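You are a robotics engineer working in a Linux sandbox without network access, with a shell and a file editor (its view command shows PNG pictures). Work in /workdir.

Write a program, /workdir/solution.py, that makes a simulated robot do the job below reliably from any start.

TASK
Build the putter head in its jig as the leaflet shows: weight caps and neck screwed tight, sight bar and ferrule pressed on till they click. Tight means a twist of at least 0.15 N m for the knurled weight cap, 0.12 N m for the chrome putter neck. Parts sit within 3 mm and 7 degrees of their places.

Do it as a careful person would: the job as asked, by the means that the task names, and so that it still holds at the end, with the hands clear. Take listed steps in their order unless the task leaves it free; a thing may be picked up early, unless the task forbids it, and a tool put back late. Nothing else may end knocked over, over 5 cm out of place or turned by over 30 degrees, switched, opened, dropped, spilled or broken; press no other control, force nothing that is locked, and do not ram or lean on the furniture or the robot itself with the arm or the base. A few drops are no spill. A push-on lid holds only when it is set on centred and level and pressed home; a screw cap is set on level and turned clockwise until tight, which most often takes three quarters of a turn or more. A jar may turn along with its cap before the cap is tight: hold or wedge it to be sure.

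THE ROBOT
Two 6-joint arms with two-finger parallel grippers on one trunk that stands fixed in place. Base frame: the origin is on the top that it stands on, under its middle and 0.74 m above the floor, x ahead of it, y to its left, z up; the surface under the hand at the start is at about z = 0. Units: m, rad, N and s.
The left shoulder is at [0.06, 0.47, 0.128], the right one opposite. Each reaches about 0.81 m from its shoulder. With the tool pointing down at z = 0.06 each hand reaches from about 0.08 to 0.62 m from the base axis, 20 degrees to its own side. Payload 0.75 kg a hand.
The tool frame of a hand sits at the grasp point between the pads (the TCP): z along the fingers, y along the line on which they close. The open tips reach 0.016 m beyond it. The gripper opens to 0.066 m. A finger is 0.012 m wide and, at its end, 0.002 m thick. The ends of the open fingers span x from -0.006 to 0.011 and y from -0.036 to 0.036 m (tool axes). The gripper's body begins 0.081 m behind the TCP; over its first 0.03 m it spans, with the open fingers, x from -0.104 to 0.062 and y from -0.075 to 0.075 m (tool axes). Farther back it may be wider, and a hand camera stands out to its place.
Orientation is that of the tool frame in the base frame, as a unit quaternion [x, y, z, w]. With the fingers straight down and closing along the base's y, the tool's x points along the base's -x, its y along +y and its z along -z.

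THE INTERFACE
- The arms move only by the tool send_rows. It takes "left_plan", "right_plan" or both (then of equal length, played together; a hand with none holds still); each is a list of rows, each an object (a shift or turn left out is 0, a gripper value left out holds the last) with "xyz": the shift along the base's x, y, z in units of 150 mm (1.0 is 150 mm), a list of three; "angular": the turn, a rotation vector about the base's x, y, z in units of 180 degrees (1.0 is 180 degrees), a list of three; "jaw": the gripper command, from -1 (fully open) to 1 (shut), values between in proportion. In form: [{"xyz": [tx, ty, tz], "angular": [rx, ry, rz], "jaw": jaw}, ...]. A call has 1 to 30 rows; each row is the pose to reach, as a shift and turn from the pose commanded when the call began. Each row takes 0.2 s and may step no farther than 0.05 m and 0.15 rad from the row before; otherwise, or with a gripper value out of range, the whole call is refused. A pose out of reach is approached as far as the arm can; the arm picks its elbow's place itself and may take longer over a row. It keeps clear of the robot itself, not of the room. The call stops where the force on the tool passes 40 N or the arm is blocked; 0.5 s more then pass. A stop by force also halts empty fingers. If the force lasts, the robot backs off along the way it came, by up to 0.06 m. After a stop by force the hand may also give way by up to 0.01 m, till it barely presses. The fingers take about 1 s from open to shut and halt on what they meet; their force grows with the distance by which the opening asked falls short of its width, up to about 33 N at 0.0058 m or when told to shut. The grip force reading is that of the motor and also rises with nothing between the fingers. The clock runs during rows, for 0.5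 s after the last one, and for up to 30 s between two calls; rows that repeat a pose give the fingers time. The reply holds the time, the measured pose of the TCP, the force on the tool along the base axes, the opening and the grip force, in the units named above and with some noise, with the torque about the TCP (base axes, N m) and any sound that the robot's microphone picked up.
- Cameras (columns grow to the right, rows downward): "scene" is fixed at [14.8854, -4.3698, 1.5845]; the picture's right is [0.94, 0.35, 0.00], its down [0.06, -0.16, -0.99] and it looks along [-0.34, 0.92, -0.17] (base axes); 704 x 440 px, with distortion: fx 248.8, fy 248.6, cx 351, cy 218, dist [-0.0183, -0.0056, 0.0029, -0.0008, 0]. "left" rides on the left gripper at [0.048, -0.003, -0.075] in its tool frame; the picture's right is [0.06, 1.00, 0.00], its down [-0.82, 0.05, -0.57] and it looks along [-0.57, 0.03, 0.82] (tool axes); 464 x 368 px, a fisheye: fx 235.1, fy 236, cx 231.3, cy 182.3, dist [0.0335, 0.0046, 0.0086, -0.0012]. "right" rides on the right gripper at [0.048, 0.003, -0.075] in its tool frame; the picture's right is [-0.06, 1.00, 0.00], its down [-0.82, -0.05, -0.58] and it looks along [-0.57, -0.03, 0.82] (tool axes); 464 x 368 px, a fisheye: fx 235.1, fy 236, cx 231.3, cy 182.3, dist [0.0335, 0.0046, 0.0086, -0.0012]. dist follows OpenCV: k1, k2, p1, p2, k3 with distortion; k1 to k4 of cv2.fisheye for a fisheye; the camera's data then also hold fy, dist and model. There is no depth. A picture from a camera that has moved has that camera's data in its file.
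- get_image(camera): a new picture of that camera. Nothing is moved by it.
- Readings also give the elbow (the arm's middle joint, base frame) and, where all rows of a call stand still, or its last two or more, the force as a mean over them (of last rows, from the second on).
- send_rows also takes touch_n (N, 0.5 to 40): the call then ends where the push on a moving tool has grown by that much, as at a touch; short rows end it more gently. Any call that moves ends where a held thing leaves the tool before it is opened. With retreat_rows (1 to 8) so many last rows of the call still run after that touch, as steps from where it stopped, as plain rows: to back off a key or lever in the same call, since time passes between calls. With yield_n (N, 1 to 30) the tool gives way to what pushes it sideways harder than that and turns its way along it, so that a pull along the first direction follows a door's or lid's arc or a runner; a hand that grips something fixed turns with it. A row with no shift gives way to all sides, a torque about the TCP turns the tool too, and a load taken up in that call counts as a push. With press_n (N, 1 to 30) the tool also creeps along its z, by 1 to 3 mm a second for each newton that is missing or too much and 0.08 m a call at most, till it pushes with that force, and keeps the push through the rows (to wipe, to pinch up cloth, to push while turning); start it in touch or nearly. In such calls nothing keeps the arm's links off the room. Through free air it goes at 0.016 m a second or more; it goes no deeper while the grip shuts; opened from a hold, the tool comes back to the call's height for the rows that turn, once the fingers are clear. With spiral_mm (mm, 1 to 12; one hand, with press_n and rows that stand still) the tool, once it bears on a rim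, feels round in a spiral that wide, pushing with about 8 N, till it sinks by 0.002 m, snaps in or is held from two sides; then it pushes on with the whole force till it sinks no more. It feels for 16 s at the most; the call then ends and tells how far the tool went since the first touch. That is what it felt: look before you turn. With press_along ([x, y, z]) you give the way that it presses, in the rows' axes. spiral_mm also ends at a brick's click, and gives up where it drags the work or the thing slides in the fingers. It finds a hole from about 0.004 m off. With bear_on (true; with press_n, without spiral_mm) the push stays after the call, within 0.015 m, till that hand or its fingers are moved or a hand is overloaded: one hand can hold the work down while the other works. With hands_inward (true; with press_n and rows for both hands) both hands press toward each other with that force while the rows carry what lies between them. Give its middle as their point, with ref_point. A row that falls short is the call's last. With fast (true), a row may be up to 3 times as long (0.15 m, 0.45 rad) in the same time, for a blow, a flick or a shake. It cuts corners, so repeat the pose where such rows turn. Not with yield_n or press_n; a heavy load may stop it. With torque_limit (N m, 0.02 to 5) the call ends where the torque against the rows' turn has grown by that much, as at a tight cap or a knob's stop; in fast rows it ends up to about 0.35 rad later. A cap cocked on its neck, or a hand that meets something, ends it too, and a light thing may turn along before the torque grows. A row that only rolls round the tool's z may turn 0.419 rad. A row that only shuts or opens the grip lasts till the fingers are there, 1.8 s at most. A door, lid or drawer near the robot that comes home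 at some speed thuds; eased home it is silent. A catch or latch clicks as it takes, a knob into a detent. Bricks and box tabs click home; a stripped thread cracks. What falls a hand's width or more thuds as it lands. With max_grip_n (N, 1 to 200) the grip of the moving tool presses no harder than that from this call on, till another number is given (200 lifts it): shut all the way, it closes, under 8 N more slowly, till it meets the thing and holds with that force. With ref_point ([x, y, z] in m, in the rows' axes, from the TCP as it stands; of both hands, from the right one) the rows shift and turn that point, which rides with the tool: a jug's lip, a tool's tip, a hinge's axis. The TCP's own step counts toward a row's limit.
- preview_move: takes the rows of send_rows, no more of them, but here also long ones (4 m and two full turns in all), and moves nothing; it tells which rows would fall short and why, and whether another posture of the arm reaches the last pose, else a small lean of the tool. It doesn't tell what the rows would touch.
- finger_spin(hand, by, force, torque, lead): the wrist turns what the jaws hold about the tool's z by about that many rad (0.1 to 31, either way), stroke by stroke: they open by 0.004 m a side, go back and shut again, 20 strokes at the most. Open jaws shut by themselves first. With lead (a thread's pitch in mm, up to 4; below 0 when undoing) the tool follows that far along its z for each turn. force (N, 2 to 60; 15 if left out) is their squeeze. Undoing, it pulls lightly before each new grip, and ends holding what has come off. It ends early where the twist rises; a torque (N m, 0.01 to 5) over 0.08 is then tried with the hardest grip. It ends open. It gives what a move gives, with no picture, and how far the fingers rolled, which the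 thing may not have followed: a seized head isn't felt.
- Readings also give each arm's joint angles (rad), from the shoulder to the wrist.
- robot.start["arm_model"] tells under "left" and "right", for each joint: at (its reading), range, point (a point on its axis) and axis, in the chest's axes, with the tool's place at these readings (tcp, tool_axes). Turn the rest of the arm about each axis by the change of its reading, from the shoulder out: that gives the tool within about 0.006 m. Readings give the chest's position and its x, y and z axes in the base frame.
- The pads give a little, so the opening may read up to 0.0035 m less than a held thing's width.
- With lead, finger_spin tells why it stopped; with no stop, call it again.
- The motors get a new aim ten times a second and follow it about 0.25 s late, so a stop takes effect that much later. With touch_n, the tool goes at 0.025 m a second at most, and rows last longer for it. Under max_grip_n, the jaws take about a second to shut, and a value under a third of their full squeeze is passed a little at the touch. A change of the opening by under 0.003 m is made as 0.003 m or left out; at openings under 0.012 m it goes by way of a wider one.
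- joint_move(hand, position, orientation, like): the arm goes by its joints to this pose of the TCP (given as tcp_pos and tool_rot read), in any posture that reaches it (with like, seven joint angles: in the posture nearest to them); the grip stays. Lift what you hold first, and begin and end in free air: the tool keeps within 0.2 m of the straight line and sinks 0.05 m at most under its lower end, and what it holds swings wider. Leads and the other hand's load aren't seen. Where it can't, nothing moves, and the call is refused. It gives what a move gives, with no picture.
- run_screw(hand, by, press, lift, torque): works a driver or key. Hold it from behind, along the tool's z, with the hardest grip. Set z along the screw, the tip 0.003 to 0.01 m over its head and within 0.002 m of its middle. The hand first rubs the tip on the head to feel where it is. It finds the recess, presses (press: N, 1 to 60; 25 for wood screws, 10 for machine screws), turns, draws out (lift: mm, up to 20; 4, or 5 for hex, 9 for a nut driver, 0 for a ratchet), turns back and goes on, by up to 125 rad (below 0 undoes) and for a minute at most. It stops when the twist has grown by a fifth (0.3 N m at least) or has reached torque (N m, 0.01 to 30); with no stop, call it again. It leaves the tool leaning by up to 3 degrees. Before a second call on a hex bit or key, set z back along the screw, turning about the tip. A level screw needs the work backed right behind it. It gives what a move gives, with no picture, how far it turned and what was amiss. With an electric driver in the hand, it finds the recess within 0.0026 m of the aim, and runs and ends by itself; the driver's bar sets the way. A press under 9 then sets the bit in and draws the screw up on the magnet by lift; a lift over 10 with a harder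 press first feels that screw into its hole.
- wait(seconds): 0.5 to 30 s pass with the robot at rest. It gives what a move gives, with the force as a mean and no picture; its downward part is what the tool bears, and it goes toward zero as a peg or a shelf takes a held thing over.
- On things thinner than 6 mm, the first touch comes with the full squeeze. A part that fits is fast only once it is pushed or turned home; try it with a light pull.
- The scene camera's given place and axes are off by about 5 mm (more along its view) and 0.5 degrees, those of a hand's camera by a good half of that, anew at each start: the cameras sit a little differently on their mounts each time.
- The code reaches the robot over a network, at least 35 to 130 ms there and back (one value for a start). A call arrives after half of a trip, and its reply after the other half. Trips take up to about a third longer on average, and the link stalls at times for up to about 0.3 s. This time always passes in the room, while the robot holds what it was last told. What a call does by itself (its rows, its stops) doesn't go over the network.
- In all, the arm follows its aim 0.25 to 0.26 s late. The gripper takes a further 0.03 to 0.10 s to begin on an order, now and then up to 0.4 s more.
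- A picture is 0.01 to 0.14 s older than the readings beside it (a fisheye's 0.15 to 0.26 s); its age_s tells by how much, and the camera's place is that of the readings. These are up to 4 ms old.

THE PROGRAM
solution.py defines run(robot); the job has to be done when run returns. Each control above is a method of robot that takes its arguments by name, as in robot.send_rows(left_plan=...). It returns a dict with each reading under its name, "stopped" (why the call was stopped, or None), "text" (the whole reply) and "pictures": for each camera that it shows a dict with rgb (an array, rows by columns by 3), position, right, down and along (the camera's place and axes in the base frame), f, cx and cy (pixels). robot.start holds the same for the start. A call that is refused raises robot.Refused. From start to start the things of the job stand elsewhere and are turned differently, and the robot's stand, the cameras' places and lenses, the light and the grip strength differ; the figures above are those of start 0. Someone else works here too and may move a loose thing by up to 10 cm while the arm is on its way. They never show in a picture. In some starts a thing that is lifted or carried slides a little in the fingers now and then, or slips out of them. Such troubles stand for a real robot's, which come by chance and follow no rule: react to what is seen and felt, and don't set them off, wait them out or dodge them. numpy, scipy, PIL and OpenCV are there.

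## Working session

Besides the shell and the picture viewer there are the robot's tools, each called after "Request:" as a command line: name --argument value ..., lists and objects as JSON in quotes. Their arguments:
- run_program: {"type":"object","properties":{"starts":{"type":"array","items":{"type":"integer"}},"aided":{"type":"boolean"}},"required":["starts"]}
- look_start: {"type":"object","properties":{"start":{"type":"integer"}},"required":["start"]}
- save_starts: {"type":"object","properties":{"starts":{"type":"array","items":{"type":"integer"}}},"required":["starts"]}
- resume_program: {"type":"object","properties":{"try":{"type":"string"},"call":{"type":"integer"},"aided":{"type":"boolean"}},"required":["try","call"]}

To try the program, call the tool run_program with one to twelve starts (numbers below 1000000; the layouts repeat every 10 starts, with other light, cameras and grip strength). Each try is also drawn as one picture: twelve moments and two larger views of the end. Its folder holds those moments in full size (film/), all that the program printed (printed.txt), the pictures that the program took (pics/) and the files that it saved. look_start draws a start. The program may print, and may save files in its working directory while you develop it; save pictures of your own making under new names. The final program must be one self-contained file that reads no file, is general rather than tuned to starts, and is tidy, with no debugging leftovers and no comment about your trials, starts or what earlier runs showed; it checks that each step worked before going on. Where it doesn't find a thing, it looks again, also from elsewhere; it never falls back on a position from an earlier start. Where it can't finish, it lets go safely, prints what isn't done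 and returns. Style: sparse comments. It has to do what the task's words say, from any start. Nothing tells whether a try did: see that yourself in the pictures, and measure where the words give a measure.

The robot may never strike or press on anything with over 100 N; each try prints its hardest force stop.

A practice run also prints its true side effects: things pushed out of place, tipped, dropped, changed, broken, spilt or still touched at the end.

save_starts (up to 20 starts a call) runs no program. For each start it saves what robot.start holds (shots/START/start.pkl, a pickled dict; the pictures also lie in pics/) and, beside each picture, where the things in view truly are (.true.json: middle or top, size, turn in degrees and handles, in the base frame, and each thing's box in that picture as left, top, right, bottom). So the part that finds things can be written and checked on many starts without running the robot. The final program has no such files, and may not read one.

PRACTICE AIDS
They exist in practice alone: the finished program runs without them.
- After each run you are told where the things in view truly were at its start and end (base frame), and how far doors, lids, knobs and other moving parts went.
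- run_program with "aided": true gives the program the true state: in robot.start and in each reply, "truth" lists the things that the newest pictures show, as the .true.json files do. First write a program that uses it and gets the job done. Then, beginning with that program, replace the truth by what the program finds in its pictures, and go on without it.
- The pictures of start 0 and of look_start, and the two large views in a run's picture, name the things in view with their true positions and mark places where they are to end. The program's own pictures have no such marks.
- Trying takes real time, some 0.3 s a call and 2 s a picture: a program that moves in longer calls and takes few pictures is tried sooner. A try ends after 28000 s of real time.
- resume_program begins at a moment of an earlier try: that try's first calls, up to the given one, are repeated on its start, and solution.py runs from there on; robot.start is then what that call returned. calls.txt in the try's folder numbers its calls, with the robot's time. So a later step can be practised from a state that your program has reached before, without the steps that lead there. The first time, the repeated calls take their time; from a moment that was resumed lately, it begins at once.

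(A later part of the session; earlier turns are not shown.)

```bash
cd /workdir && wc -l src/*.py && cat src/g_job.py
```

```text
   257 src/a_geom.py
   105 src/b_models.py
   264 src/c_see.py
   191 src/d_find.py
   352 src/e_arm.py
   516 src/f_cell.py
   412 src/g_job.py
  2097 total


# ---------------------------------------------------------------- the job

class Seat:
    """Where a part belongs (mm): it enters `entry` above its place, within `play`, and is let go `short` of it."""

    def __init__(self, part, base, place, entry, play, short=0, lead=(0, 0, 0), second=None, twist=None, clicks=False):
        self.part, self.base, self.T = part, base, at_mm(*place)
        self.entry, self.play, self.short, self.lead = entry * MM, play * MM, short * MM, np.array(lead) * MM
        self.second, self.twist, self.clicks = second and second * MM, twist, clicks
        self.filled, self.loose, self.easy, self.slipped = False, False, [0.11] * 3, 0

    def world(self):
        return self.base.world() @ self.T

    def height(self):
        """How far the part is above its place."""
        return (apply(self.part.world(), self.lead) - apply(self.world(), self.lead))[2]

    def astray(self):
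        return norm((apply(self.part.world(), self.lead) - apply(self.world(), self.lead))[:2])

    def here(self, turn=0.0):
        """The seat's pose, slid to where the part has entered and turned about that point."""
        R, at = rot(UP * turn) @ self.world()[:3, :3], apply(self.part.world(), self.lead)
        return pose(np.r_[at[:2], self.world()[2, 3]] - R @ self.lead, R)


def leaflet_steps(kit):
    frame, deck = kit.frame, BAR_TOP + PLATE_THICK
    steps = [Seat(frame, kit.jig, (0, 5, JIG_TOP), 9, 1.4),
             Seat(kit.damper, frame, (0, POCKET_Y, 6), 14, 1.0, short=7),
             Seat(kit.insert, frame, (0, SLOT_Y, 3), 17, 0.6, short=4)]
    for pair, z, twist in ((kit.brass, WING_TOP, None), (kit.red, WING_TOP + 8, None), (kit.caps, WING_TOP + 16, 0.15)):
        steps += [Seat(part, frame, (s * STUD_X, STUD_Y, z), STUD_TOP - z, 1.1, twist=twist) for part, s in zip(pair, (1, -1))]
    return steps + [
        Seat(kit.plate, frame, (0, PIN_Y, BAR_TOP), NECK_STUD_TOP - BAR_TOP, 1.0, lead=(PIN_X, 0, 0), second=PIN_TOP - BAR_TOP),
        Seat(kit.bar, frame, (0, PIN_Y + 45, deck), 2.4, 0.6, clicks=True),
        Seat(kit.neck, frame, (PIN_X, PIN_Y, deck), NECK_STUD_TOP - deck, 1.1, twist=0.12),
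        Seat(kit.ferrule, frame, (PIN_X, PIN_Y, deck + NECK_SHOULDER), NECK_TOP - NECK_SHOULDER, 0.8, clicks=True)]


HOPS = [(0, 0)] + [(r * np.cos(a * DEG), r * np.sin(a * DEG)) for r, angles in (
    (1.2, (0, 180, 60, 240, 120, 300)), (2.4, (0, 180)), (2.1, (30, 210, 330, 150, 90, 270))) for a in angles]


class Job(Cell):
    def install(self, seat):
        """Gets one part fast in its seat, going on from wherever it lies when something goes wrong."""
        troubles = []
        for _ in range(20):
            try:
                if not seat.filled:
                    self.bring(seat)
                if seat.filled:
                    return self.finish(seat)
            except (Failed, self.robot.Refused) as e:
                troubles.append(str(e))
                note("TROUBLE", seat.part.name, repr(e))  # dev
                self.recover(seat, isinstance(e, Lost))
                if troubles.count(str(e)) > (8 if isinstance(e, Lost) else 2):
                    raise
        raise Failed(f"the {seat.part.name} doesn't get into its place")

    def bring(self, seat):
        """Carries the part into its seat, or to a place on the table from which that can be done."""
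        part = seat.part
        if part in self.missing:
            self.find(part, [raised(seat.world(), h) for h in (0, seat.entry / 2)])
            if seat.astray() < 2.5 * MM and seat.height() < seat.entry - MM and tilt_of(part.world()) < 7 * DEG:
                part.attach(seat.base)
                seat.T = min((T for T, _ in likenesses(part.name, seat.T)), key=lambda T: norm(gap(T, part.T)[3:]))
                seat.filled, seat.loose = True, bool(seat.twist or seat.clicks)
                return
        arm, hold, start, end, direct = self.next_carry(part, raised(seat.world(), seat.short))
        if direct:
            seat.T = inv(seat.base.world()) @ raised(end, -seat.short)
        self.grip(arm, part, hold, start)
        arm.held = part
        arm.rise(0.012, step=0.004)
        arm.rise(0.015)
        if not direct:
            fallen = posture(part) != UPRIGHT
            self.set_down(arm, end)
            if fallen and posture(part) == UPRIGHT:
                self.missing.add(part)
            return
        arm.clicked = False
        try:
            self.enter(arm, seat)
        except Failed:
            if not (seat.clicks and arm.clicked):
                raise
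        seat.filled, seat.loose = True, bool(seat.twist or seat.clicks and not arm.clicked)
        if seat.twist and not hold.lean:
            self.screw(arm, seat)
        else:
            self.release(arm, seat)

    def finish(self, seat):
        """Fastens a part that is in its seat, and makes sure that it is home."""
        part = seat.part
        if seat.loose and seat.twist:
            starts = likenesses(part.name, part.world())
            _, *plan = self.carry_plan(part, holds(part.name, [0]), starts, starts)
            if not plan:
                raise Failed(f"no arm reaches the {part.name} from above")
            self.grip(plan[0], part, plan[1], plan[2])
            self.screw(plan[0], seat)
        if seat.loose:
            self.tamp(seat)
        proud = self.proud(seat)
        if seat.short and proud > 1.2 * MM:
            proud = min(self.tamp(seat), self.proud(seat))
        if seat.loose or proud > 3 * MM and part.name not in ROUND and not seat.clicks:
            seat.filled = False
            if part is self.kit.ferrule and part in self.strays:  # it looks the same upside down, but then doesn't click
                part.T = part.T @ pose(UP * FERRULE_TOP * MM, DOWN)
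            raise Failed(f"the {part.name} isn't home")
        part.T = seat.T

    def recover(self, seat, lost):
        """Empties the hand and takes it up from the work."""
        arm, lost = self.busy(), lost and not (seat.filled and seat.twist)
        try:
            if arm.held and not lost and not seat.filled:
                arm.rise(0.03)
                self.put_aside(arm)
                self.missing.add(seat.part)
        except (Failed, self.robot.Refused):
            lost = True
        if seat.filled and not lost:
            seat.part.parent, seat.part.T = seat.base, seat.T
        elif lost:
            seat.filled = False
            self.mirages += [(seat.part.middle(), posture(seat.part))] * (seat.part in self.unconfirmed)
            seat.part.attach(None)
            self.missing.add(seat.part)
        try:
            arm.let_go()
            arm.rise(max(0.005, 0.125 - arm.tool.T[2, 3]))
        except (Failed, self.robot.Refused):
            arm.resync()

    # ------------------------------------------------------------ taking and setting down

    def grip(self, arm, part, hold, start):
        part.place(start)
        self.travel(arm, raised(start @ hold.T, HOVER), WIDEST)
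        for height, reach in ((0.02, 24), (0, 10)):
            if not self.locate(arm, part, reach):
                raise Lost(f"the {part.name} isn't where it was")
            goal = part.world() @ hold.T
            self.tried += [goal] * (height == 0)
            if self.effort(arm, goal, hold.width, part, 2 * MM) == np.inf:
                raise Failed(f"the {part.name} can't be taken this way")
            if height:
                arm.line(raised(goal, height))
        openings = np.minimum(hold.width + np.array([12, 8, 5]) * MM, WIDEST)
        arm.open(max(openings, key=lambda w: min(arm.room(arm.angles(goal), w, self.nearby(goal, part))[0], 1.5 * MM)))
        arm.line(goal, 0.008)
        if not arm.steer(goal, TIPS, 0.6 * MM):
            raise Lost(f"the fingers don't get round the {part.name}")
        self.shut(arm, part, hold.width)
        held = inv(arm.tool.T) @ part.world()
        part.place(arm.tool.T @ nudged(held, gap(inv(hold.T), held) * [0, 1, 0, 1, 0, 1]))  # the fingers centre it
        if hold.lean < STEEP:
            self.locate(arm, part, 2)
        part.attach(arm.tool)
        self.tried.pop()
        self.unconfirmed.discard(part)
        note(" in hand vs plan", show6(gap(part.T, inv(hold.T))))  # dev

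    def shut(self, arm, part, width):
        arm.open(0)
        note("shut", arm.width / MM, arm.force)  # dev
        if not -3.8 * MM < arm.width - width < 2.8 * MM or arm.width < 1.5 * MM:
            raise Lost(f"the fingers missed the {part.name}")

    def set_down(self, arm, end):
        part = arm.held
        self.travel(arm, raised(end, 0.02) @ inv(part.T))
        self.check_hold(arm, arm.look())
        snap(arm, "down " + part.name)  # dev
        arm.line(raised(end, 0.005) @ inv(part.T))
        arm.line(raised(end, -0.005) @ inv(part.T), 0.003, touching=True)
        note("set down", show6(gap(part.world(), end)))  # dev
        there = pose(np.r_[part.world()[:2, 3], end[2, 3]], end[:3, :3])
        arm.let_go()
        part.parent, part.T = None, there
        arm.rise(0.028, step=0.007)
        if part in self.landmarks:
            self.bearings.forget(part, 4, 2)

    def put_aside(self, arm):
        part = arm.held
        rest = resting(part, posture(part))
        ends = [flat(*P, yaw_of(part.world() @ inv(rest))) @ rest for P in self.free_spots(part, [arm], 6)]
        self.set_down(arm, min(ends, key=lambda T: self.effort(arm, raised(T, 2 * MM) @ inv(part.T), arm.width, part)))

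    def release(self, arm, seat):
        """Leaves the part in its seat."""
        proud = seat.height() if seat.loose else 0.0
        arm.let_go()
        seat.part.parent, seat.part.T = seat.base, raised(seat.T, max(proud, 0.0))
        arm.rise(0.028, step=0.007)

    # ------------------------------------------------------------ seating

    def check_work(self, arm):
        """Looks at the jig, at the frame in it, and at the part in the fingers."""
        view, frame = arm.look(), self.kit.frame
        if not self.orient(arm, view, self.kit.jig):
            raise Failed("the jig isn't seen")
        if frame.parent is self.kit.jig:
            match = fit(view, self.scene(arm), self.family(frame), frame, sigma(0.2, 0.2, rz=0.2), reaches=(2, 2))
            frame.T = match.T if match.share > 0.4 else frame.T
            note(" frame", match.share, show(frame.T))  # dev
        if arm.held:
            self.check_hold(arm, view)
            snap(arm, "over " + arm.held.name)  # dev
        return view

    def probe(self, arm, seat, place, entry, span, depth, wiggles=()):
        """Aims the held part at a place and lets it down; tells whether it sank by `depth` below `entry`."""
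        part = arm.held
        goal, point = raised(place, entry) @ inv(part.T), apply(part.T, seat.lead)
        arm.steer(goal, point, max(0.3 * MM, seat.play / 3), 0.003, span)
        arm.follow([arm.dipped(point, apply(goal, point)[2] - d * MM) for d in (-1, 2, 5)], touching=True)
        note("PROBE", part.name, show6(gap(place, seat.world())), "->", show6(gap(part.world(), raised(seat.world(), entry))), arm.force)  # dev
        for radii in wiggles:
            if entry - seat.height() > depth or seat.astray() > 3 * MM:
                break
            arm.wiggle(point, *radii)
            note(" WIGGLE", radii, show6(gap(part.world(), raised(seat.world(), entry))), arm.force)  # dev
        return entry - seat.height() > depth and seat.astray() < 4 * MM

    def enter(self, arm, seat):
        """Brings the held part over its seat, and feels about till it goes in."""
        part, bar = arm.held, arm.held is self.kit.bar
        self.travel(arm, raised(seat.world(), seat.entry + 0.02) @ inv(part.T))
        for height in (0.009, 0.003):
            self.check_work(arm)
            arm.line(raised(seat.world(), seat.entry + height) @ inv(part.T))
        across = yaw_of(arm.tool.T @ pose(R=DOWN)) + np.pi / 2 * (bar or part is self.kit.insert)
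        span = 0 if part.name in ROUND else 0.06 if seat.second else 0.03
        depth = -2 * MM if bar else 1.8 * MM if seat.twist else 2.2 * MM
        taken = part.T
        for k, hop in enumerate(HOPS):
            if k % 2 == 0:
                self.check_work(arm)
            if norm(gap(part.T, taken)[3:]) > 10 * DEG:
                raise Failed(f"the {part.name} has turned in the fingers")
            place = nudged(seat.world(), np.r_[rot(UP * across) @ [*hop, 0] * seat.play, 0, 0, 0])
            sunk = self.probe(arm, seat, place, seat.entry, span, depth, ((1, 3), (3, 4.5)))
            if (sunk and self.descend(arm, seat)) or (seat.clicks and arm.clicked):
                return
            arm.ease()
            arm.rise(seat.entry + 0.0035 - seat.height(), step=0.004)
        raise Failed(f"the {part.name} doesn't go into its place")

    def descend(self, arm, seat):
        """Takes a part that has entered down to its place; tells whether it may be let go."""
        part = arm.held
        if part is self.kit.bar:
            return self.press(arm, part.T[:3, 3], lambda: arm.clicked, (8, 13, 19, 26), seat.height)
        if seat.second:
            for turn in (0, 0.7, -0.7, 1.4, -1.4, None):
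                if turn is None:
                    return False
                place = seat.here(turn * DEG)
                arm.line(raised(place, seat.second + 0.003) @ inv(part.T), 0.004, touching=True)
                if self.probe(arm, seat, place, seat.second, 0.09, 2.2 * MM):
                    break
        turn = wrap(yaw_of(part.world()) - yaw_of(seat.world()))
        arm.line(raised(seat.here(turn), seat.short - 0.002) @ inv(part.T), 0.004, touching=True)
        note("descended", part.name, seat.height() / MM, arm.force)  # dev
        if seat.twist:
            return seat.height() < seat.entry - 1.8 * MM
        if seat.clicks:
            self.press(arm, part.T[:3, 3], lambda: arm.clicked, (14, 20, 26), seat.height)
            return seat.height() < 6 * MM
        enough = seat.short + (2 * MM if seat.short else 1.2 * MM)
        self.press(arm, part.T[:3, 3], lambda: seat.height() < enough, (9, 14, 20) if seat.short else (8, 13), seat.height)
        return seat.height() < enough + 1.2 * MM

    def press(self, arm, point, done, forces, height):
        """Bears down with growing force till it is done or the fingers slide past the part."""
        for force in forces:
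            if done() or height() < -2 * MM or not arm.push(point, force):
                break
            note(" push", force, height() / MM, arm.force, arm.width / MM)  # dev
        return done()

    def screw(self, arm, seat):
        """Turns the gripped part clockwise in strokes of the wrist, till it bears more than the twist that it needs."""
        part, width = seat.part, GRIPS[seat.part.name][0][2] * MM
        way = -np.sign(arm.jacobian(arm.q)[1][5, 5])
        first, last = self.roll_range(arm, part, width + 10 * MM)[::int(way)]
        arm.held, part.parent, part.T = None, seat.base, seat.T
        for _ in range(20):
            self.stroke(arm, seat, way, last)
            if not seat.loose:
                return self.release(arm, seat)
            arm.let_go(width + 8.5 * MM - arm.width)
            arm.steer(raised(arm.tool.T, seat.world()[2, 3] + 8 * MM - apply(arm.tool.T, TIPS)[2]), TIPS, 2 * MM)
            arm.follow([arm.q - ROLL * way * (way * (arm.q[5] - first) // (60 * DEG) * 60 * DEG)])
            note(" rolled back", (apply(arm.tool.T, TIPS) - seat.world()[:3, 3]) / MM, arm.force, arm.torque)  # dev
            upright = rot(UP * yaw_of(arm.tool.T @ pose(R=DOWN))) @ DOWN
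            arm.steer(pose(seat.world()[:3, 3] + UP * 4 * MM - upright @ SCREW_TIPS, upright), TIPS, 0.8 * MM)
            self.shut(arm, part, width)
        raise Failed(f"the {part.name} doesn't get tight")

    def stroke(self, arm, seat, way, last):
        """Turns as far as one grip allows. The twist is what the torque reads above its level in easy turning."""
        arm.push(TIPS, 5)
        wanted, twist, strained, width = seat.twist + max(0.0, 0.06 - 0.02 * seat.slipped), 0.0, [], arm.width
        while way * (last - arm.q[5]) > 0.1:
            before = arm.tool.T[:2, 3]
            reading = arm.twist(way * min(0.1 if strained else 0.3, way * (last - arm.q[5])))
            twist = reading - np.median(seat.easy)
            note(" twist", arm.q[5], twist, arm.torque, "h", (arm.tool.T[2, 3] - TIP - seat.world()[2, 3]) / MM, norm((arm.tool.T - seat.world())[:2, 3]) / MM, arm.force, arm.width / MM)  # dev
            if twist > wanted and np.mean([reading, arm.twist(0), arm.twist(0)]) - np.median(seat.easy) > wanted:
                note("TIGHT", twist, np.median(seat.easy), len(seat.easy), arm.torque, seat.slipped)  # dev
                seat.loose = False
                return
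            if twist < 0.1 and not strained:
                seat.easy.append(reading)
            else:
                strained.append(arm.tool.T[:2, 3])
            if len(strained) > 12 or norm(arm.tool.T[:2, 3] - (strained + [before])[0]) > 2 * MM or arm.width < width - 2 * MM:
                seat.slipped += bool(strained)
                note("SLIP", len(strained))  # dev
                return
            strained = strained if twist > 0.06 else []

    def roll_range(self, arm, part, width):
        """The wrist angles between which the hand can roll here without meeting anything."""
        things, ends = self.nearby(arm.tool.T, part), []
        for step in (-0.15, 0.15):
            q = arm.q.copy()
            while abs(q[5] + step) < 2.8 and arm.room(q + ROLL * step, width, things)[1] > min(8 * MM, arm.room(q, width, things)[1] - 1e-5):
                q[5] += step
            ends.append(q[5])
        note("roll range", ends, arm.q[5])  # dev
        return ends

    def proud(self, seat):
        """How far a part that was let go stands above its place; where it isn't seen, it looks from elsewhere."""
        arm, part = self.busy(), seat.part
        part.T = seat.T
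        arm.open()
        for turn in (0, 90, -90):
            if turn:
                arm, T = self.vantage(part.middle(), yaw_of(arm.tool.T @ pose(R=DOWN)) + turn * DEG)
                self.travel(arm, T, WIDEST)
            nudges = grid(z=(12, 1)) + np.eye(6)[2] * 10 * MM
            match = best_fit(self.check_work(arm), self.scene(arm), [part], part, sigma(0.6, 0.6, 3, 0.3, 0.3, 0.3), nudges, loyalty=0.12)
            note("PROUD", part.name, match.share, show6(gap(match.T, seat.T)))  # dev
            snap(arm, "free " + part.name)  # dev
            if match.share > 0.35:
                part.T = match.T
                return seat.height()
        if (seat.twist or seat.clicks) and not seat.loose:
            return 0.0
        raise Lost(f"the {part.name} isn't seen in its place")

    def tamp(self, seat):
        """Pushes a part home with the fingertips; tells how far above its place it then stands."""
        part, poses = seat.part, likenesses(seat.part.name, seat.part.world())
        top, width = part.corners[:, 2].max() / MM, 9 * (part is self.kit.ferrule)
        _, *plan = self.carry_plan(part, holds(part.name, LEANS, [((0, 0, top + 1), 0, width)]), poses, poses)
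        if not plan:
            raise Failed(f"no arm reaches the {part.name}")
        arm, hold, start, _ = plan
        part.place(start)
        self.travel(arm, raised(start @ hold.T, 0.015), hold.width)
        self.check_work(arm)
        goal = raised(part.world() @ hold.T, 0.002)
        arm.line(goal)
        arm.steer(goal, TIPS, 0.6 * MM)
        home = raised(goal, -0.003 - seat.height())
        arm.clicked = False
        arm.line(raised(home, -0.002), 0.003, touching=True)

        def height():
            return arm.tool.T[2, 3] - home[2, 3]
        note("tamp", show6(gap(arm.tool.T, home)), arm.force)  # dev
        self.press(arm, TIPS, lambda: arm.clicked if seat.clicks else height() < 0.7 * MM, (12, 19, 26, 33), height)
        seat.loose, left = seat.clicks and not arm.clicked, height()
        arm.ease()
        arm.rise(0.03)
        return left


def run(robot):
    job = Job(robot)
    steps = leaflet_steps(job.kit)
    try:
        job.survey()
        while steps:
            job.install(steps[0])
            steps.pop(0)
    except (Failed, robot.Refused) as e:
        print(f"Not finished: {e}. Not fitted: {', '.join(seat.part.name for seat in steps)}.")
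    try:
        for arm in job.arms:
            if not arm.parked:
                job.park(arm)
    except (Failed, robot.Refused) as e:
        print(f"The arms aren't parked: {e}.")
```

```bash
cd /workdir && cat src/e_arm.py
```

```text
# ---------------------------------------------------------------- arms

class Chain:
    """Kinematics of one six-joint arm in the base frame."""
    JOINTS = [0, 1, 3, 4, 5, 6]

    def __init__(self, start, side):
        m = start["arm_model"][side]
        chest = pose(start["chest position"], np.array(start["chest axes"]).T)
        self.zero, self.range = (np.array(m[k], float)[self.JOINTS] for k in ("at", "range"))
        self.points = apply(chest, np.array(m["point"])[self.JOINTS])
        self.axes = unit(np.array(m["axis"])[self.JOINTS]) @ chest[:3, :3].T
        self.tool = chest @ pose(m["tcp"], orthogonal(np.array(m["tool_axes"]).T))
        self.upright, points, axes = self.frames(np.zeros(6))
        self.shoulder, self.wrist = points[1], apply(inv(self.upright), points[4])
        self.links = points[2] - points[1], points[4] - points[2]
        self.length = norm(np.array(self.links)).sum()
        self.signs = np.sign(axes[range(6), [2, 1, 1, 2, 1, 2]])

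    def frames(self, q):
        """The tool's pose, and each joint's point and axis."""
        T, points, axes = np.eye(4), [], []
        for p, a, R in zip(self.points, self.axes, rot(self.axes * (q - self.zero)[:, None])):
            points.append(apply(T, p))
            axes.append(T[:3, :3] @ a)
            T = T @ pose(p - R @ p, R)
        return T @ self.tool, np.array(points), np.array(axes)

    def pose(self, q):
        return self.frames(q)[0]

    def jacobian(self, q):
        T, points, axes = self.frames(q)
        return T, np.vstack([np.cross(axes, T[:3, 3] - points).T, axes.T])

    def spare(self, goal):
        """How much farther the wrist could stretch."""
        return self.length - norm(apply(goal, self.wrist) - self.shoulder)

    def solve(self, goal, near=None):
        """The elbow-up joint angles that reach the goal, or None."""
        to = apply(goal, self.wrist) - self.shoulder
        d, (a, b) = norm(to), norm(np.array(self.links))
        if not 0.1 < d < a + b - 0.3 * MM:
            return None
        heading, lean = np.arctan2(to[1], to[0]), np.arctan2(norm(to[:2]), to[2])
        upper = lean - np.arccos((a * a + d * d - b * b) / (2 * a * d)) - np.arctan2(*self.links[0][[0, 2]])
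        fore = lean + np.arccos((b * b + d * d - a * a) / (2 * b * d)) - np.arctan2(*self.links[1][[0, 2]])
        hand = Rotation.from_euler("ZY", [heading, fore]).inv() * Rotation.from_matrix(goal[:3, :3] @ self.upright[:3, :3].T)
        q = np.r_[heading, upper, fore - upper, hand.as_euler("ZYZ")] * self.signs
        if near is not None:
            q = near + wrap(q - near)
        for _ in range(2):
            T, J = self.jacobian(q)
            q = q + np.linalg.solve(J.T @ J + 1e-7 * np.eye(6), J.T @ gap(goal, T))
        return q


TIP, WIDEST, DOWN = 16.15 * MM, 66 * MM, np.diag([-1.0, 1.0, -1.0])
TIPS, SCREW_TIPS = np.array([2.7 * MM, 0, TIP]), np.array([0.8 * MM, 0, TIP])
STIFFNESS, ROLL = np.array([117.0, 230.0, 230.0, 27.0, 36.0, 13.5]), np.eye(6)[5]
STILL = 0.25e-3
FINGER_POINTS = np.vstack([np.linspace(s.starts[:4], s.starts[4:8], 10).reshape(-1, 3) for s in sum(finger_solids(1), [])[:2]])
FINGER_POINTS = np.vstack([FINGER_POINTS, (FINGER_POINTS[::2] + FINGER_POINTS[1::2]) / 2])
PALM_POINTS = np.array([(x, y, z) for x in range(-100, 63, 16) for y in range(-75, 76, 15) for z in (-83, -111)
                        if abs(y) <= 30 or abs(x) <= 36] + [(x, y, -64) for x in (36, 56) for y in (-14, 0, 14)]) * MM


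def wrist_step(J, lever, span, shift):
    """The wrist's turns that shift a point level (x, y, and yaw times span), and how much each of them does."""
    wrist = np.vstack([(J[:3] + np.cross(J[3:].T, lever).T)[:2], J[5] * span])[:, 3:]
    step = np.linalg.solve(wrist.T @ wrist + 1e-5 * np.eye(3), wrist.T @ shift)
    return step, np.abs(step) * norm(wrist.T)


class Arm:
    """One arm. Its joints sag and stick, so each command leads the wanted angle by `sag` and `slack`."""

    def __init__(self, robot, side, start):
        self.robot, self.side = robot, side
        self.chain = Chain(start, side)
        self.offset, self.shift, self.slack = np.zeros(6), np.eye(4), np.zeros(6)
        self.tool = Body("tool", [])
        self.fingers, self.bodies = [], []
        for s in (1, -1):
            finger, knuckle = finger_solids(s)
            self.fingers.append(Body("finger", finger, None, self.tool))
            self.bodies += [self.fingers[-1], Body("knuckle", knuckle, None, self.fingers[-1])]
        self.camera = Body("camera", [], inv(self.chain.tool) @ camera_pose(start["pictures"][side]), self.tool)
        self.held, self.parked, self.clicked, self.opening = None, False, False, WIDEST
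        self.read(start)
        self.aim = self.q + self.sag(self.q)

    def read(self, reply):
        q = np.array(reply[self.side + "_joint angles"], float)[Chain.JOINTS]
        T, J = self.chain.jacobian(q)
        told = pose(reply[self.side + "_tcp_pos"], Rotation.from_quat(reply[self.side + "_tool_rot"]).as_matrix())
        trust = np.array([4.0, 4.0, 4.0, 0.4, 0.4, 0.4]) ** 2
        self.q = q + np.linalg.solve((J.T * trust) @ J + np.eye(6), J.T @ (trust * gap(told, T)))
        self.force, self.torque = (np.array(reply[self.side + key], float) for key in ("_ft_force", "_wrist_torque"))
        self.width = reply[self.side + "_gripper_width"]
        self.stopped = reply["stopped"] or ("out of reach" if "hand out of reach" in reply["text"] else "")
        self.clicked |= any(sound in str(reply.get("heard")) for sound in ("snap", "click"))
        self.tool.T = self.pose(self.q)
        for s, finger in zip((1, -1), self.fingers):
            finger.T = pose((0, s * self.width / 2, 0))

    def pose(self, q):
        return self.shift @ self.chain.pose(q + self.offset)

    def jacobian(self, q):
        T, J = self.chain.jacobian(q + self.offset)
        return self.shift @ T, J

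    def believe(self, T=None):
        """Takes T as the tool's true pose hereabouts; without T, goes by the joints alone."""
        self.shift = np.eye(4) if T is None else T @ inv(self.chain.pose(self.q + self.offset))
        self.tool.T = self.pose(self.q)

    def angles(self, goal, near=None):
        """The readings at which the tool is truly at the goal, or None."""
        q = self.chain.solve(inv(self.shift) @ goal, near)
        if q is None:
            return None
        q = q - self.offset
        return q if ((q > self.chain.range[:, 0] + 0.04) & (q < self.chain.range[:, 1] - 0.04)).all() else None

    def levers(self, q):
        T, points, axes = self.chain.frames(q)
        return np.einsum("ijk,ik->ij", np.cross(np.array([points[2], points[4], T[:3, 3]]) - points[:, None], UP), axes)

    def sag(self, q):
        weights = [[0, 0, 0], [22, 31, -2], [0, 0, 36], [0, 0, 16], [0, 0, 16], [0, 0, 0]]
        return (self.levers(q) * weights).sum(1) * 1e-3

    def play(self, q):
        return np.array([4.0, 1.5 + 22.4 * abs(self.levers(q)[1, 1]), 8.8, 2.0, 2.0, 5.0]) * 1e-3

    def send(self, aims, opening=None, hold=1, pace=0.125, **options):
        """Sends joint commands as rows, cut into steps and calls of the allowed size."""
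        steps, last = [], self.aim
        for aim in aims:
            d = gap(self.chain.pose(aim), self.chain.pose(last))
            n = int(max(3.2 * norm(d[:3]), norm(d[3:]), np.abs(aim - last).max()) / pace) + 1
            steps += list(np.linspace(last, aim, n + 1)[1:])
            last = aim
        steps += [last] * hold
        for first in range(0, len(steps), 24):
            origin, rows = self.chain.pose(self.aim), []
            for aim in steps[first:first + 24]:
                d = gap(self.chain.pose(aim), origin)
                rows.append({"xyz": (d[:3] / 0.15).tolist(), "angular": (d[3:] / np.pi).tolist()})
                if opening is not None:
                    rows[-1]["jaw"] = float(np.clip(1 - 2 * opening / WIDEST, -1, 1))
            self.read(self.robot.send_rows(**{self.side + "_plan": rows}, **options))
            self.aim, self.opening = aim, self.opening if opening is None else opening
            if self.stopped:
                self.resync()
            if self.held and (self.width < 1.5 * MM or "left the tool" in self.stopped):
                part, self.held = self.held, None
                raise Lost(f"the {part.name} slipped out of the fingers")
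            if self.stopped:
                return False
        return True

    def resync(self):
        """Reckons the command anew from the motors' load, after the robot has changed it by itself."""
        load = self.chain.jacobian(self.q)[1].T @ np.r_[self.force, self.torque]
        self.aim, self.slack = self.q + self.sag(self.q) - load / STIFFNESS, np.zeros(6)

    def follow(self, path, touching=False, **options):
        """Runs through joint angles; in free air it then learns where the command stands."""
        aims, before = [], self.q
        last = before
        for q in path:
            stride = q - last
            slack = np.sign(stride) * self.play(q) * (np.abs(stride) > STILL)
            if not aims and np.abs(slack - self.slack).max() > 3e-3:
                aims.append(last + self.sag(last) + 0.8 * slack)
            aims.append(q + self.sag(q) + slack)
            last = q
        if not self.send(aims, **options) or self.force[2] > 20 and not touching:
            raise Failed(f"the {self.side} arm was stopped")
        self.slack = slack
        if not touching:
            play, lead = self.play(self.q), self.aim - self.q - self.sag(self.q)
            moved = np.where(np.abs(stride) > 2e-3, stride, self.q - before)
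            expected = np.where(np.abs(self.q - before) > 1.5e-3, np.sign(moved) * play, np.clip(lead, -play, play))
            self.aim = self.aim + min(0.9, 0.35 + 4 * np.abs(self.q - before).max()) * (expected - lead)

    def line(self, goal, step=0.01, **options):
        d = gap(goal, self.tool.T)
        n = int(max(norm(d[:3]) / step, norm(d[3:]) / 0.1)) + 1
        path = [self.angles(nudged(self.tool.T, d * k / n), self.q) for k in range(1, n + 1)]
        if any(q is None for q in path):
            raise Failed(f"the {self.side} arm can't reach")
        self.follow(path, **options)

    def rise(self, dz, **options):
        """Goes straight up, or as nearly so as the arm's reach lets it."""
        self.line(self.reachable(raised(self.tool.T, dz)), **options)

    def reachable(self, T, spare=2.5 * MM):
        """The pose, drawn in level toward the shoulder as far as is needed to reach it."""
        to = apply(inv(self.shift) @ T, self.chain.wrist) - self.chain.shoulder
        most = np.sqrt(max(0.01, (self.chain.length - spare) ** 2 - to[2] ** 2))
        return pose(T[:3, 3] - unit(to * [1, 1, 0]) * max(0, norm(to[:2]) - most), T[:3, :3])

    def dipped(self, point, z):
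        """The joint angles at which the shoulder alone has brought a point of the tool to a height."""
        T, J = self.jacobian(self.q)
        rate = J[2, 1] + np.cross(J[3:, 1], T[:3, :3] @ point)[2]
        return self.q + np.eye(6)[1] * (z - apply(T, point)[2]) / rate

    def steer(self, goal, point, within, above=0.0, span=0.0, tries=14):
        """Moves single joints till a dip from `above` would bring the point to where the goal has it."""
        want, coarse = apply(goal, point), 0
        for k in range(tries + 1):
            high = apply(self.tool.T, point)[2] - want[2] - above
            T, J = self.jacobian(self.dipped(point, want[2]))
            lever, turn = T[:3, :3] @ point, gap(goal, T)[3:]
            miss = np.r_[(want - apply(T, point))[:2], turn[2] * span]
            astray = norm(miss[:2]) > 3 * MM or norm(turn[:2]) > 1.2 * DEG
            if k == tries or coarse > 3 or not (astray or abs(high) > 1.2 * MM or norm(miss) > within * (1 + k / tries)):
                break
            if astray or abs(high) > 1.2 * MM:
                coarse += 1
                self.line(raised(goal, above)) if astray else self.follow([self.dipped(point, want[2] + above)])
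            else:
                step, effect = wrist_step(J, lever, span, miss)
                self.follow([self.q + np.r_[0, 0, 0, step * (effect >= min(0.6 * within, effect.max()))]])
        note(" steer", k, coarse, miss / MM, high / MM, turn / DEG)  # dev
        return abs(high) < 2.5 * MM and norm(miss) < 2 * MM

    def push(self, point, force, hold=2):
        """Bears down on what stops a point of the tool, by leading each joint as far as its spring needs."""
        T, J = self.jacobian(self.q)
        lift = J[2] + np.cross(J[3:].T, T[:3, :3] @ point)[:, 2]
        return self.send([self.q + self.sag(self.q) - lift * force / STIFFNESS], hold=hold, pace=0.03)

    def wiggle(self, point, first, last):
        """Leads a point of the tool round a level spiral, from one radius (mm) to another, and back to the middle."""
        T, J = self.jacobian(self.q)
        ring = [np.array([np.cos(k * np.pi / 4), np.sin(k * np.pi / 4), 0]) * r * MM for k, r in enumerate(np.linspace(first, last, 22))]
        self.send([self.aim + np.r_[0, 0, 0, wrist_step(J, T[:3, :3] @ point, 0.1, shift)[0]] for shift in ring] + [self.aim])

    def twist(self, angle):
        """Rolls the wrist; tells the torque that then acts against a clockwise turn."""
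        if not self.send([self.aim + ROLL * angle]):
            raise Failed(f"the {self.side} arm was stopped")
        return self.torque[2]

    def ease(self):
        """Takes the load off the joints where they stand."""
        self.slack = np.zeros(6)
        self.send([self.q + self.sag(self.q)], pace=0.04)

    def open(self, width=WIDEST):
        self.held = None
        self.send([self.aim], opening=width, hold=2)

    def let_go(self, wider=8 * MM):
        """Frees the fingers from what they grip, without leaving them wedged between its neighbours."""
        self.held, width = None, self.width
        self.ease()
        if self.opening == 0:
            self.open(min(WIDEST, width + wider))
        if self.width < self.opening - 2 * MM:
            self.open(max((width + self.width) / 2, self.width - 3 * MM))

    def look(self):
        return View(self.robot.get_image(camera=self.side)["pictures"][self.side], self.camera)

    def still(self, view):
        """A view and the hand that it shows, both kept where they now are."""
        view.camera, *hand = [Body(b.name, b.solids, b.world()) for b in [self.camera] + self.bodies]
        return view, hand

    def calibrate(self, pic):
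        """Finds the camera's place on the gripper from the fingers in its picture."""
        view, nudges = View(pic, self.camera), grid(x=(7, 0.5), y=(7, 0.5), z=(6, 2))
        self.camera.T = best_fit(view, self.bodies, self.fingers, self.camera, sigma(3, 3, 3, 0.2, 0.2, 0.2), nudges, (8, 4, 3, 2), 0).T

    def outline(self, q, width):
        """Spheres (centres, radius) round the fingers with their load, the palm, the wrist, the forearm and the upper arm."""
        T, points, axes = self.chain.frames(q + self.offset)
        fingers = [(FINGER_POINTS + [0, width / 2, 0]) * [1, s, 1] for s in (1, -1)]
        fingers += [apply(self.held.T, self.held.corners)] if self.held else []
        along = np.linspace(0, 1, 24)[:, None]
        upper = rot(axes[1] * -0.197 * self.chain.signs[1]) @ (points[2] - points[1]) * 0.98
        return [(apply(self.shift @ T, np.vstack(fingers)), 0.0), (apply(self.shift @ T, PALM_POINTS), 0.006),
                (points[4] + 0.45 * along[::3] * (T[:3, 3] - points[4]), 0.036),
                (points[2] + along * (points[4] - points[2]), 0.036), (points[1] + along * upper, 0.02)]

    def room(self, q, width, things):
        """The least gaps to the things and the table: of the fingers, of the hand, and of the arm's links."""
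        groups = self.outline(q, width)
        P = np.vstack([points for points, _ in groups])
        d = np.min([P[:, 2] + 0.5 * MM] + [b.distance(P) for b in things], axis=0)
        cuts = np.cumsum([len(points) for points, _ in groups])
        gaps = [part.min() - radius for part, (_, radius) in zip(np.split(d, cuts), groups)]
        return np.array([gaps[0], min(gaps[1:3]), min(gaps[3:])])


class Bearings:
    """A Kalman filter over the arms' joint offsets and the poses of the things that they take their bearings from."""

    def __init__(self, arms, stands):
        self.slots = {thing: slice(6 * k, 6 * k + 6) for k, thing in enumerate(arms + stands)}
        self.P = np.zeros((6 * len(self.slots),) * 2)
        for arm in arms:
            J = arm.chain.jacobian(arm.chain.solve(pose(arm.chain.shoulder * [1, 0.3, 0] + [0.25, 0, 0.05], DOWN)))[1][:3]
            known = np.diag(1 / np.array([0.025, 0.012, 0.015, 0.045, 0.025, 0.045]) ** 2) + J.T @ J / 0.005 ** 2
            self.P[self.slots[arm], self.slots[arm]] = np.linalg.inv(known)
        for a in stands:
            for b in stands:
                self.P[self.slots[a], self.slots[b]] = sigma(9, 9) + (a is b) * sigma(4, 4, rz=1.5)

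    def forget(self, stand, xy=10, yaw=4):
        slot = self.slots[stand]
        self.P[slot], self.P[:, slot] = 0, 0
        self.P[slot, slot] = sigma(xy, xy, rz=yaw)

    def link(self, arm, stand):
        T, J = arm.jacobian(arm.q)
        H = np.zeros((6, len(self.P)))
        H[:, self.slots[arm]], H[:, self.slots[stand]] = J, -np.eye(6)
        H[:3, self.slots[stand].stop - 1] = np.cross(T[:3, 3] - stand.T[:3, 3], UP)
        return H

    def spread(self, arm, stand):
        """The covariance of the tool's pose as seen from the stand."""
        H = self.link(arm, stand)
        return H @ self.P @ H.T + sigma(1, 1, 1, 0.25, 0.25, 0.25)

    def update(self, arm, stand, match):
        miss, before = gap(match.T, arm.chain.pose(arm.q + arm.offset)), stand.T
        if miss @ np.linalg.solve(self.spread(arm, stand) + match.spread, miss) > 60:
            note("  FORGET", stand.name, show6(miss))  # dev
            self.forget(stand)
        H = self.link(arm, stand)
        gain = self.P @ H.T @ np.linalg.inv(self.spread(arm, stand) + match.spread)
        self.P = self.P - gain @ H @ self.P
        for thing, slot in self.slots.items():
            if isinstance(thing, Arm):
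                thing.offset = thing.offset + gain[slot] @ miss
                thing.believe()
            elif thing.parent is None:
                thing.T = nudged(thing.T, gain[slot] @ miss * [1, 1, 0, 0, 0, 1])
        arm.believe(stand.T @ inv(before) @ match.T)
```

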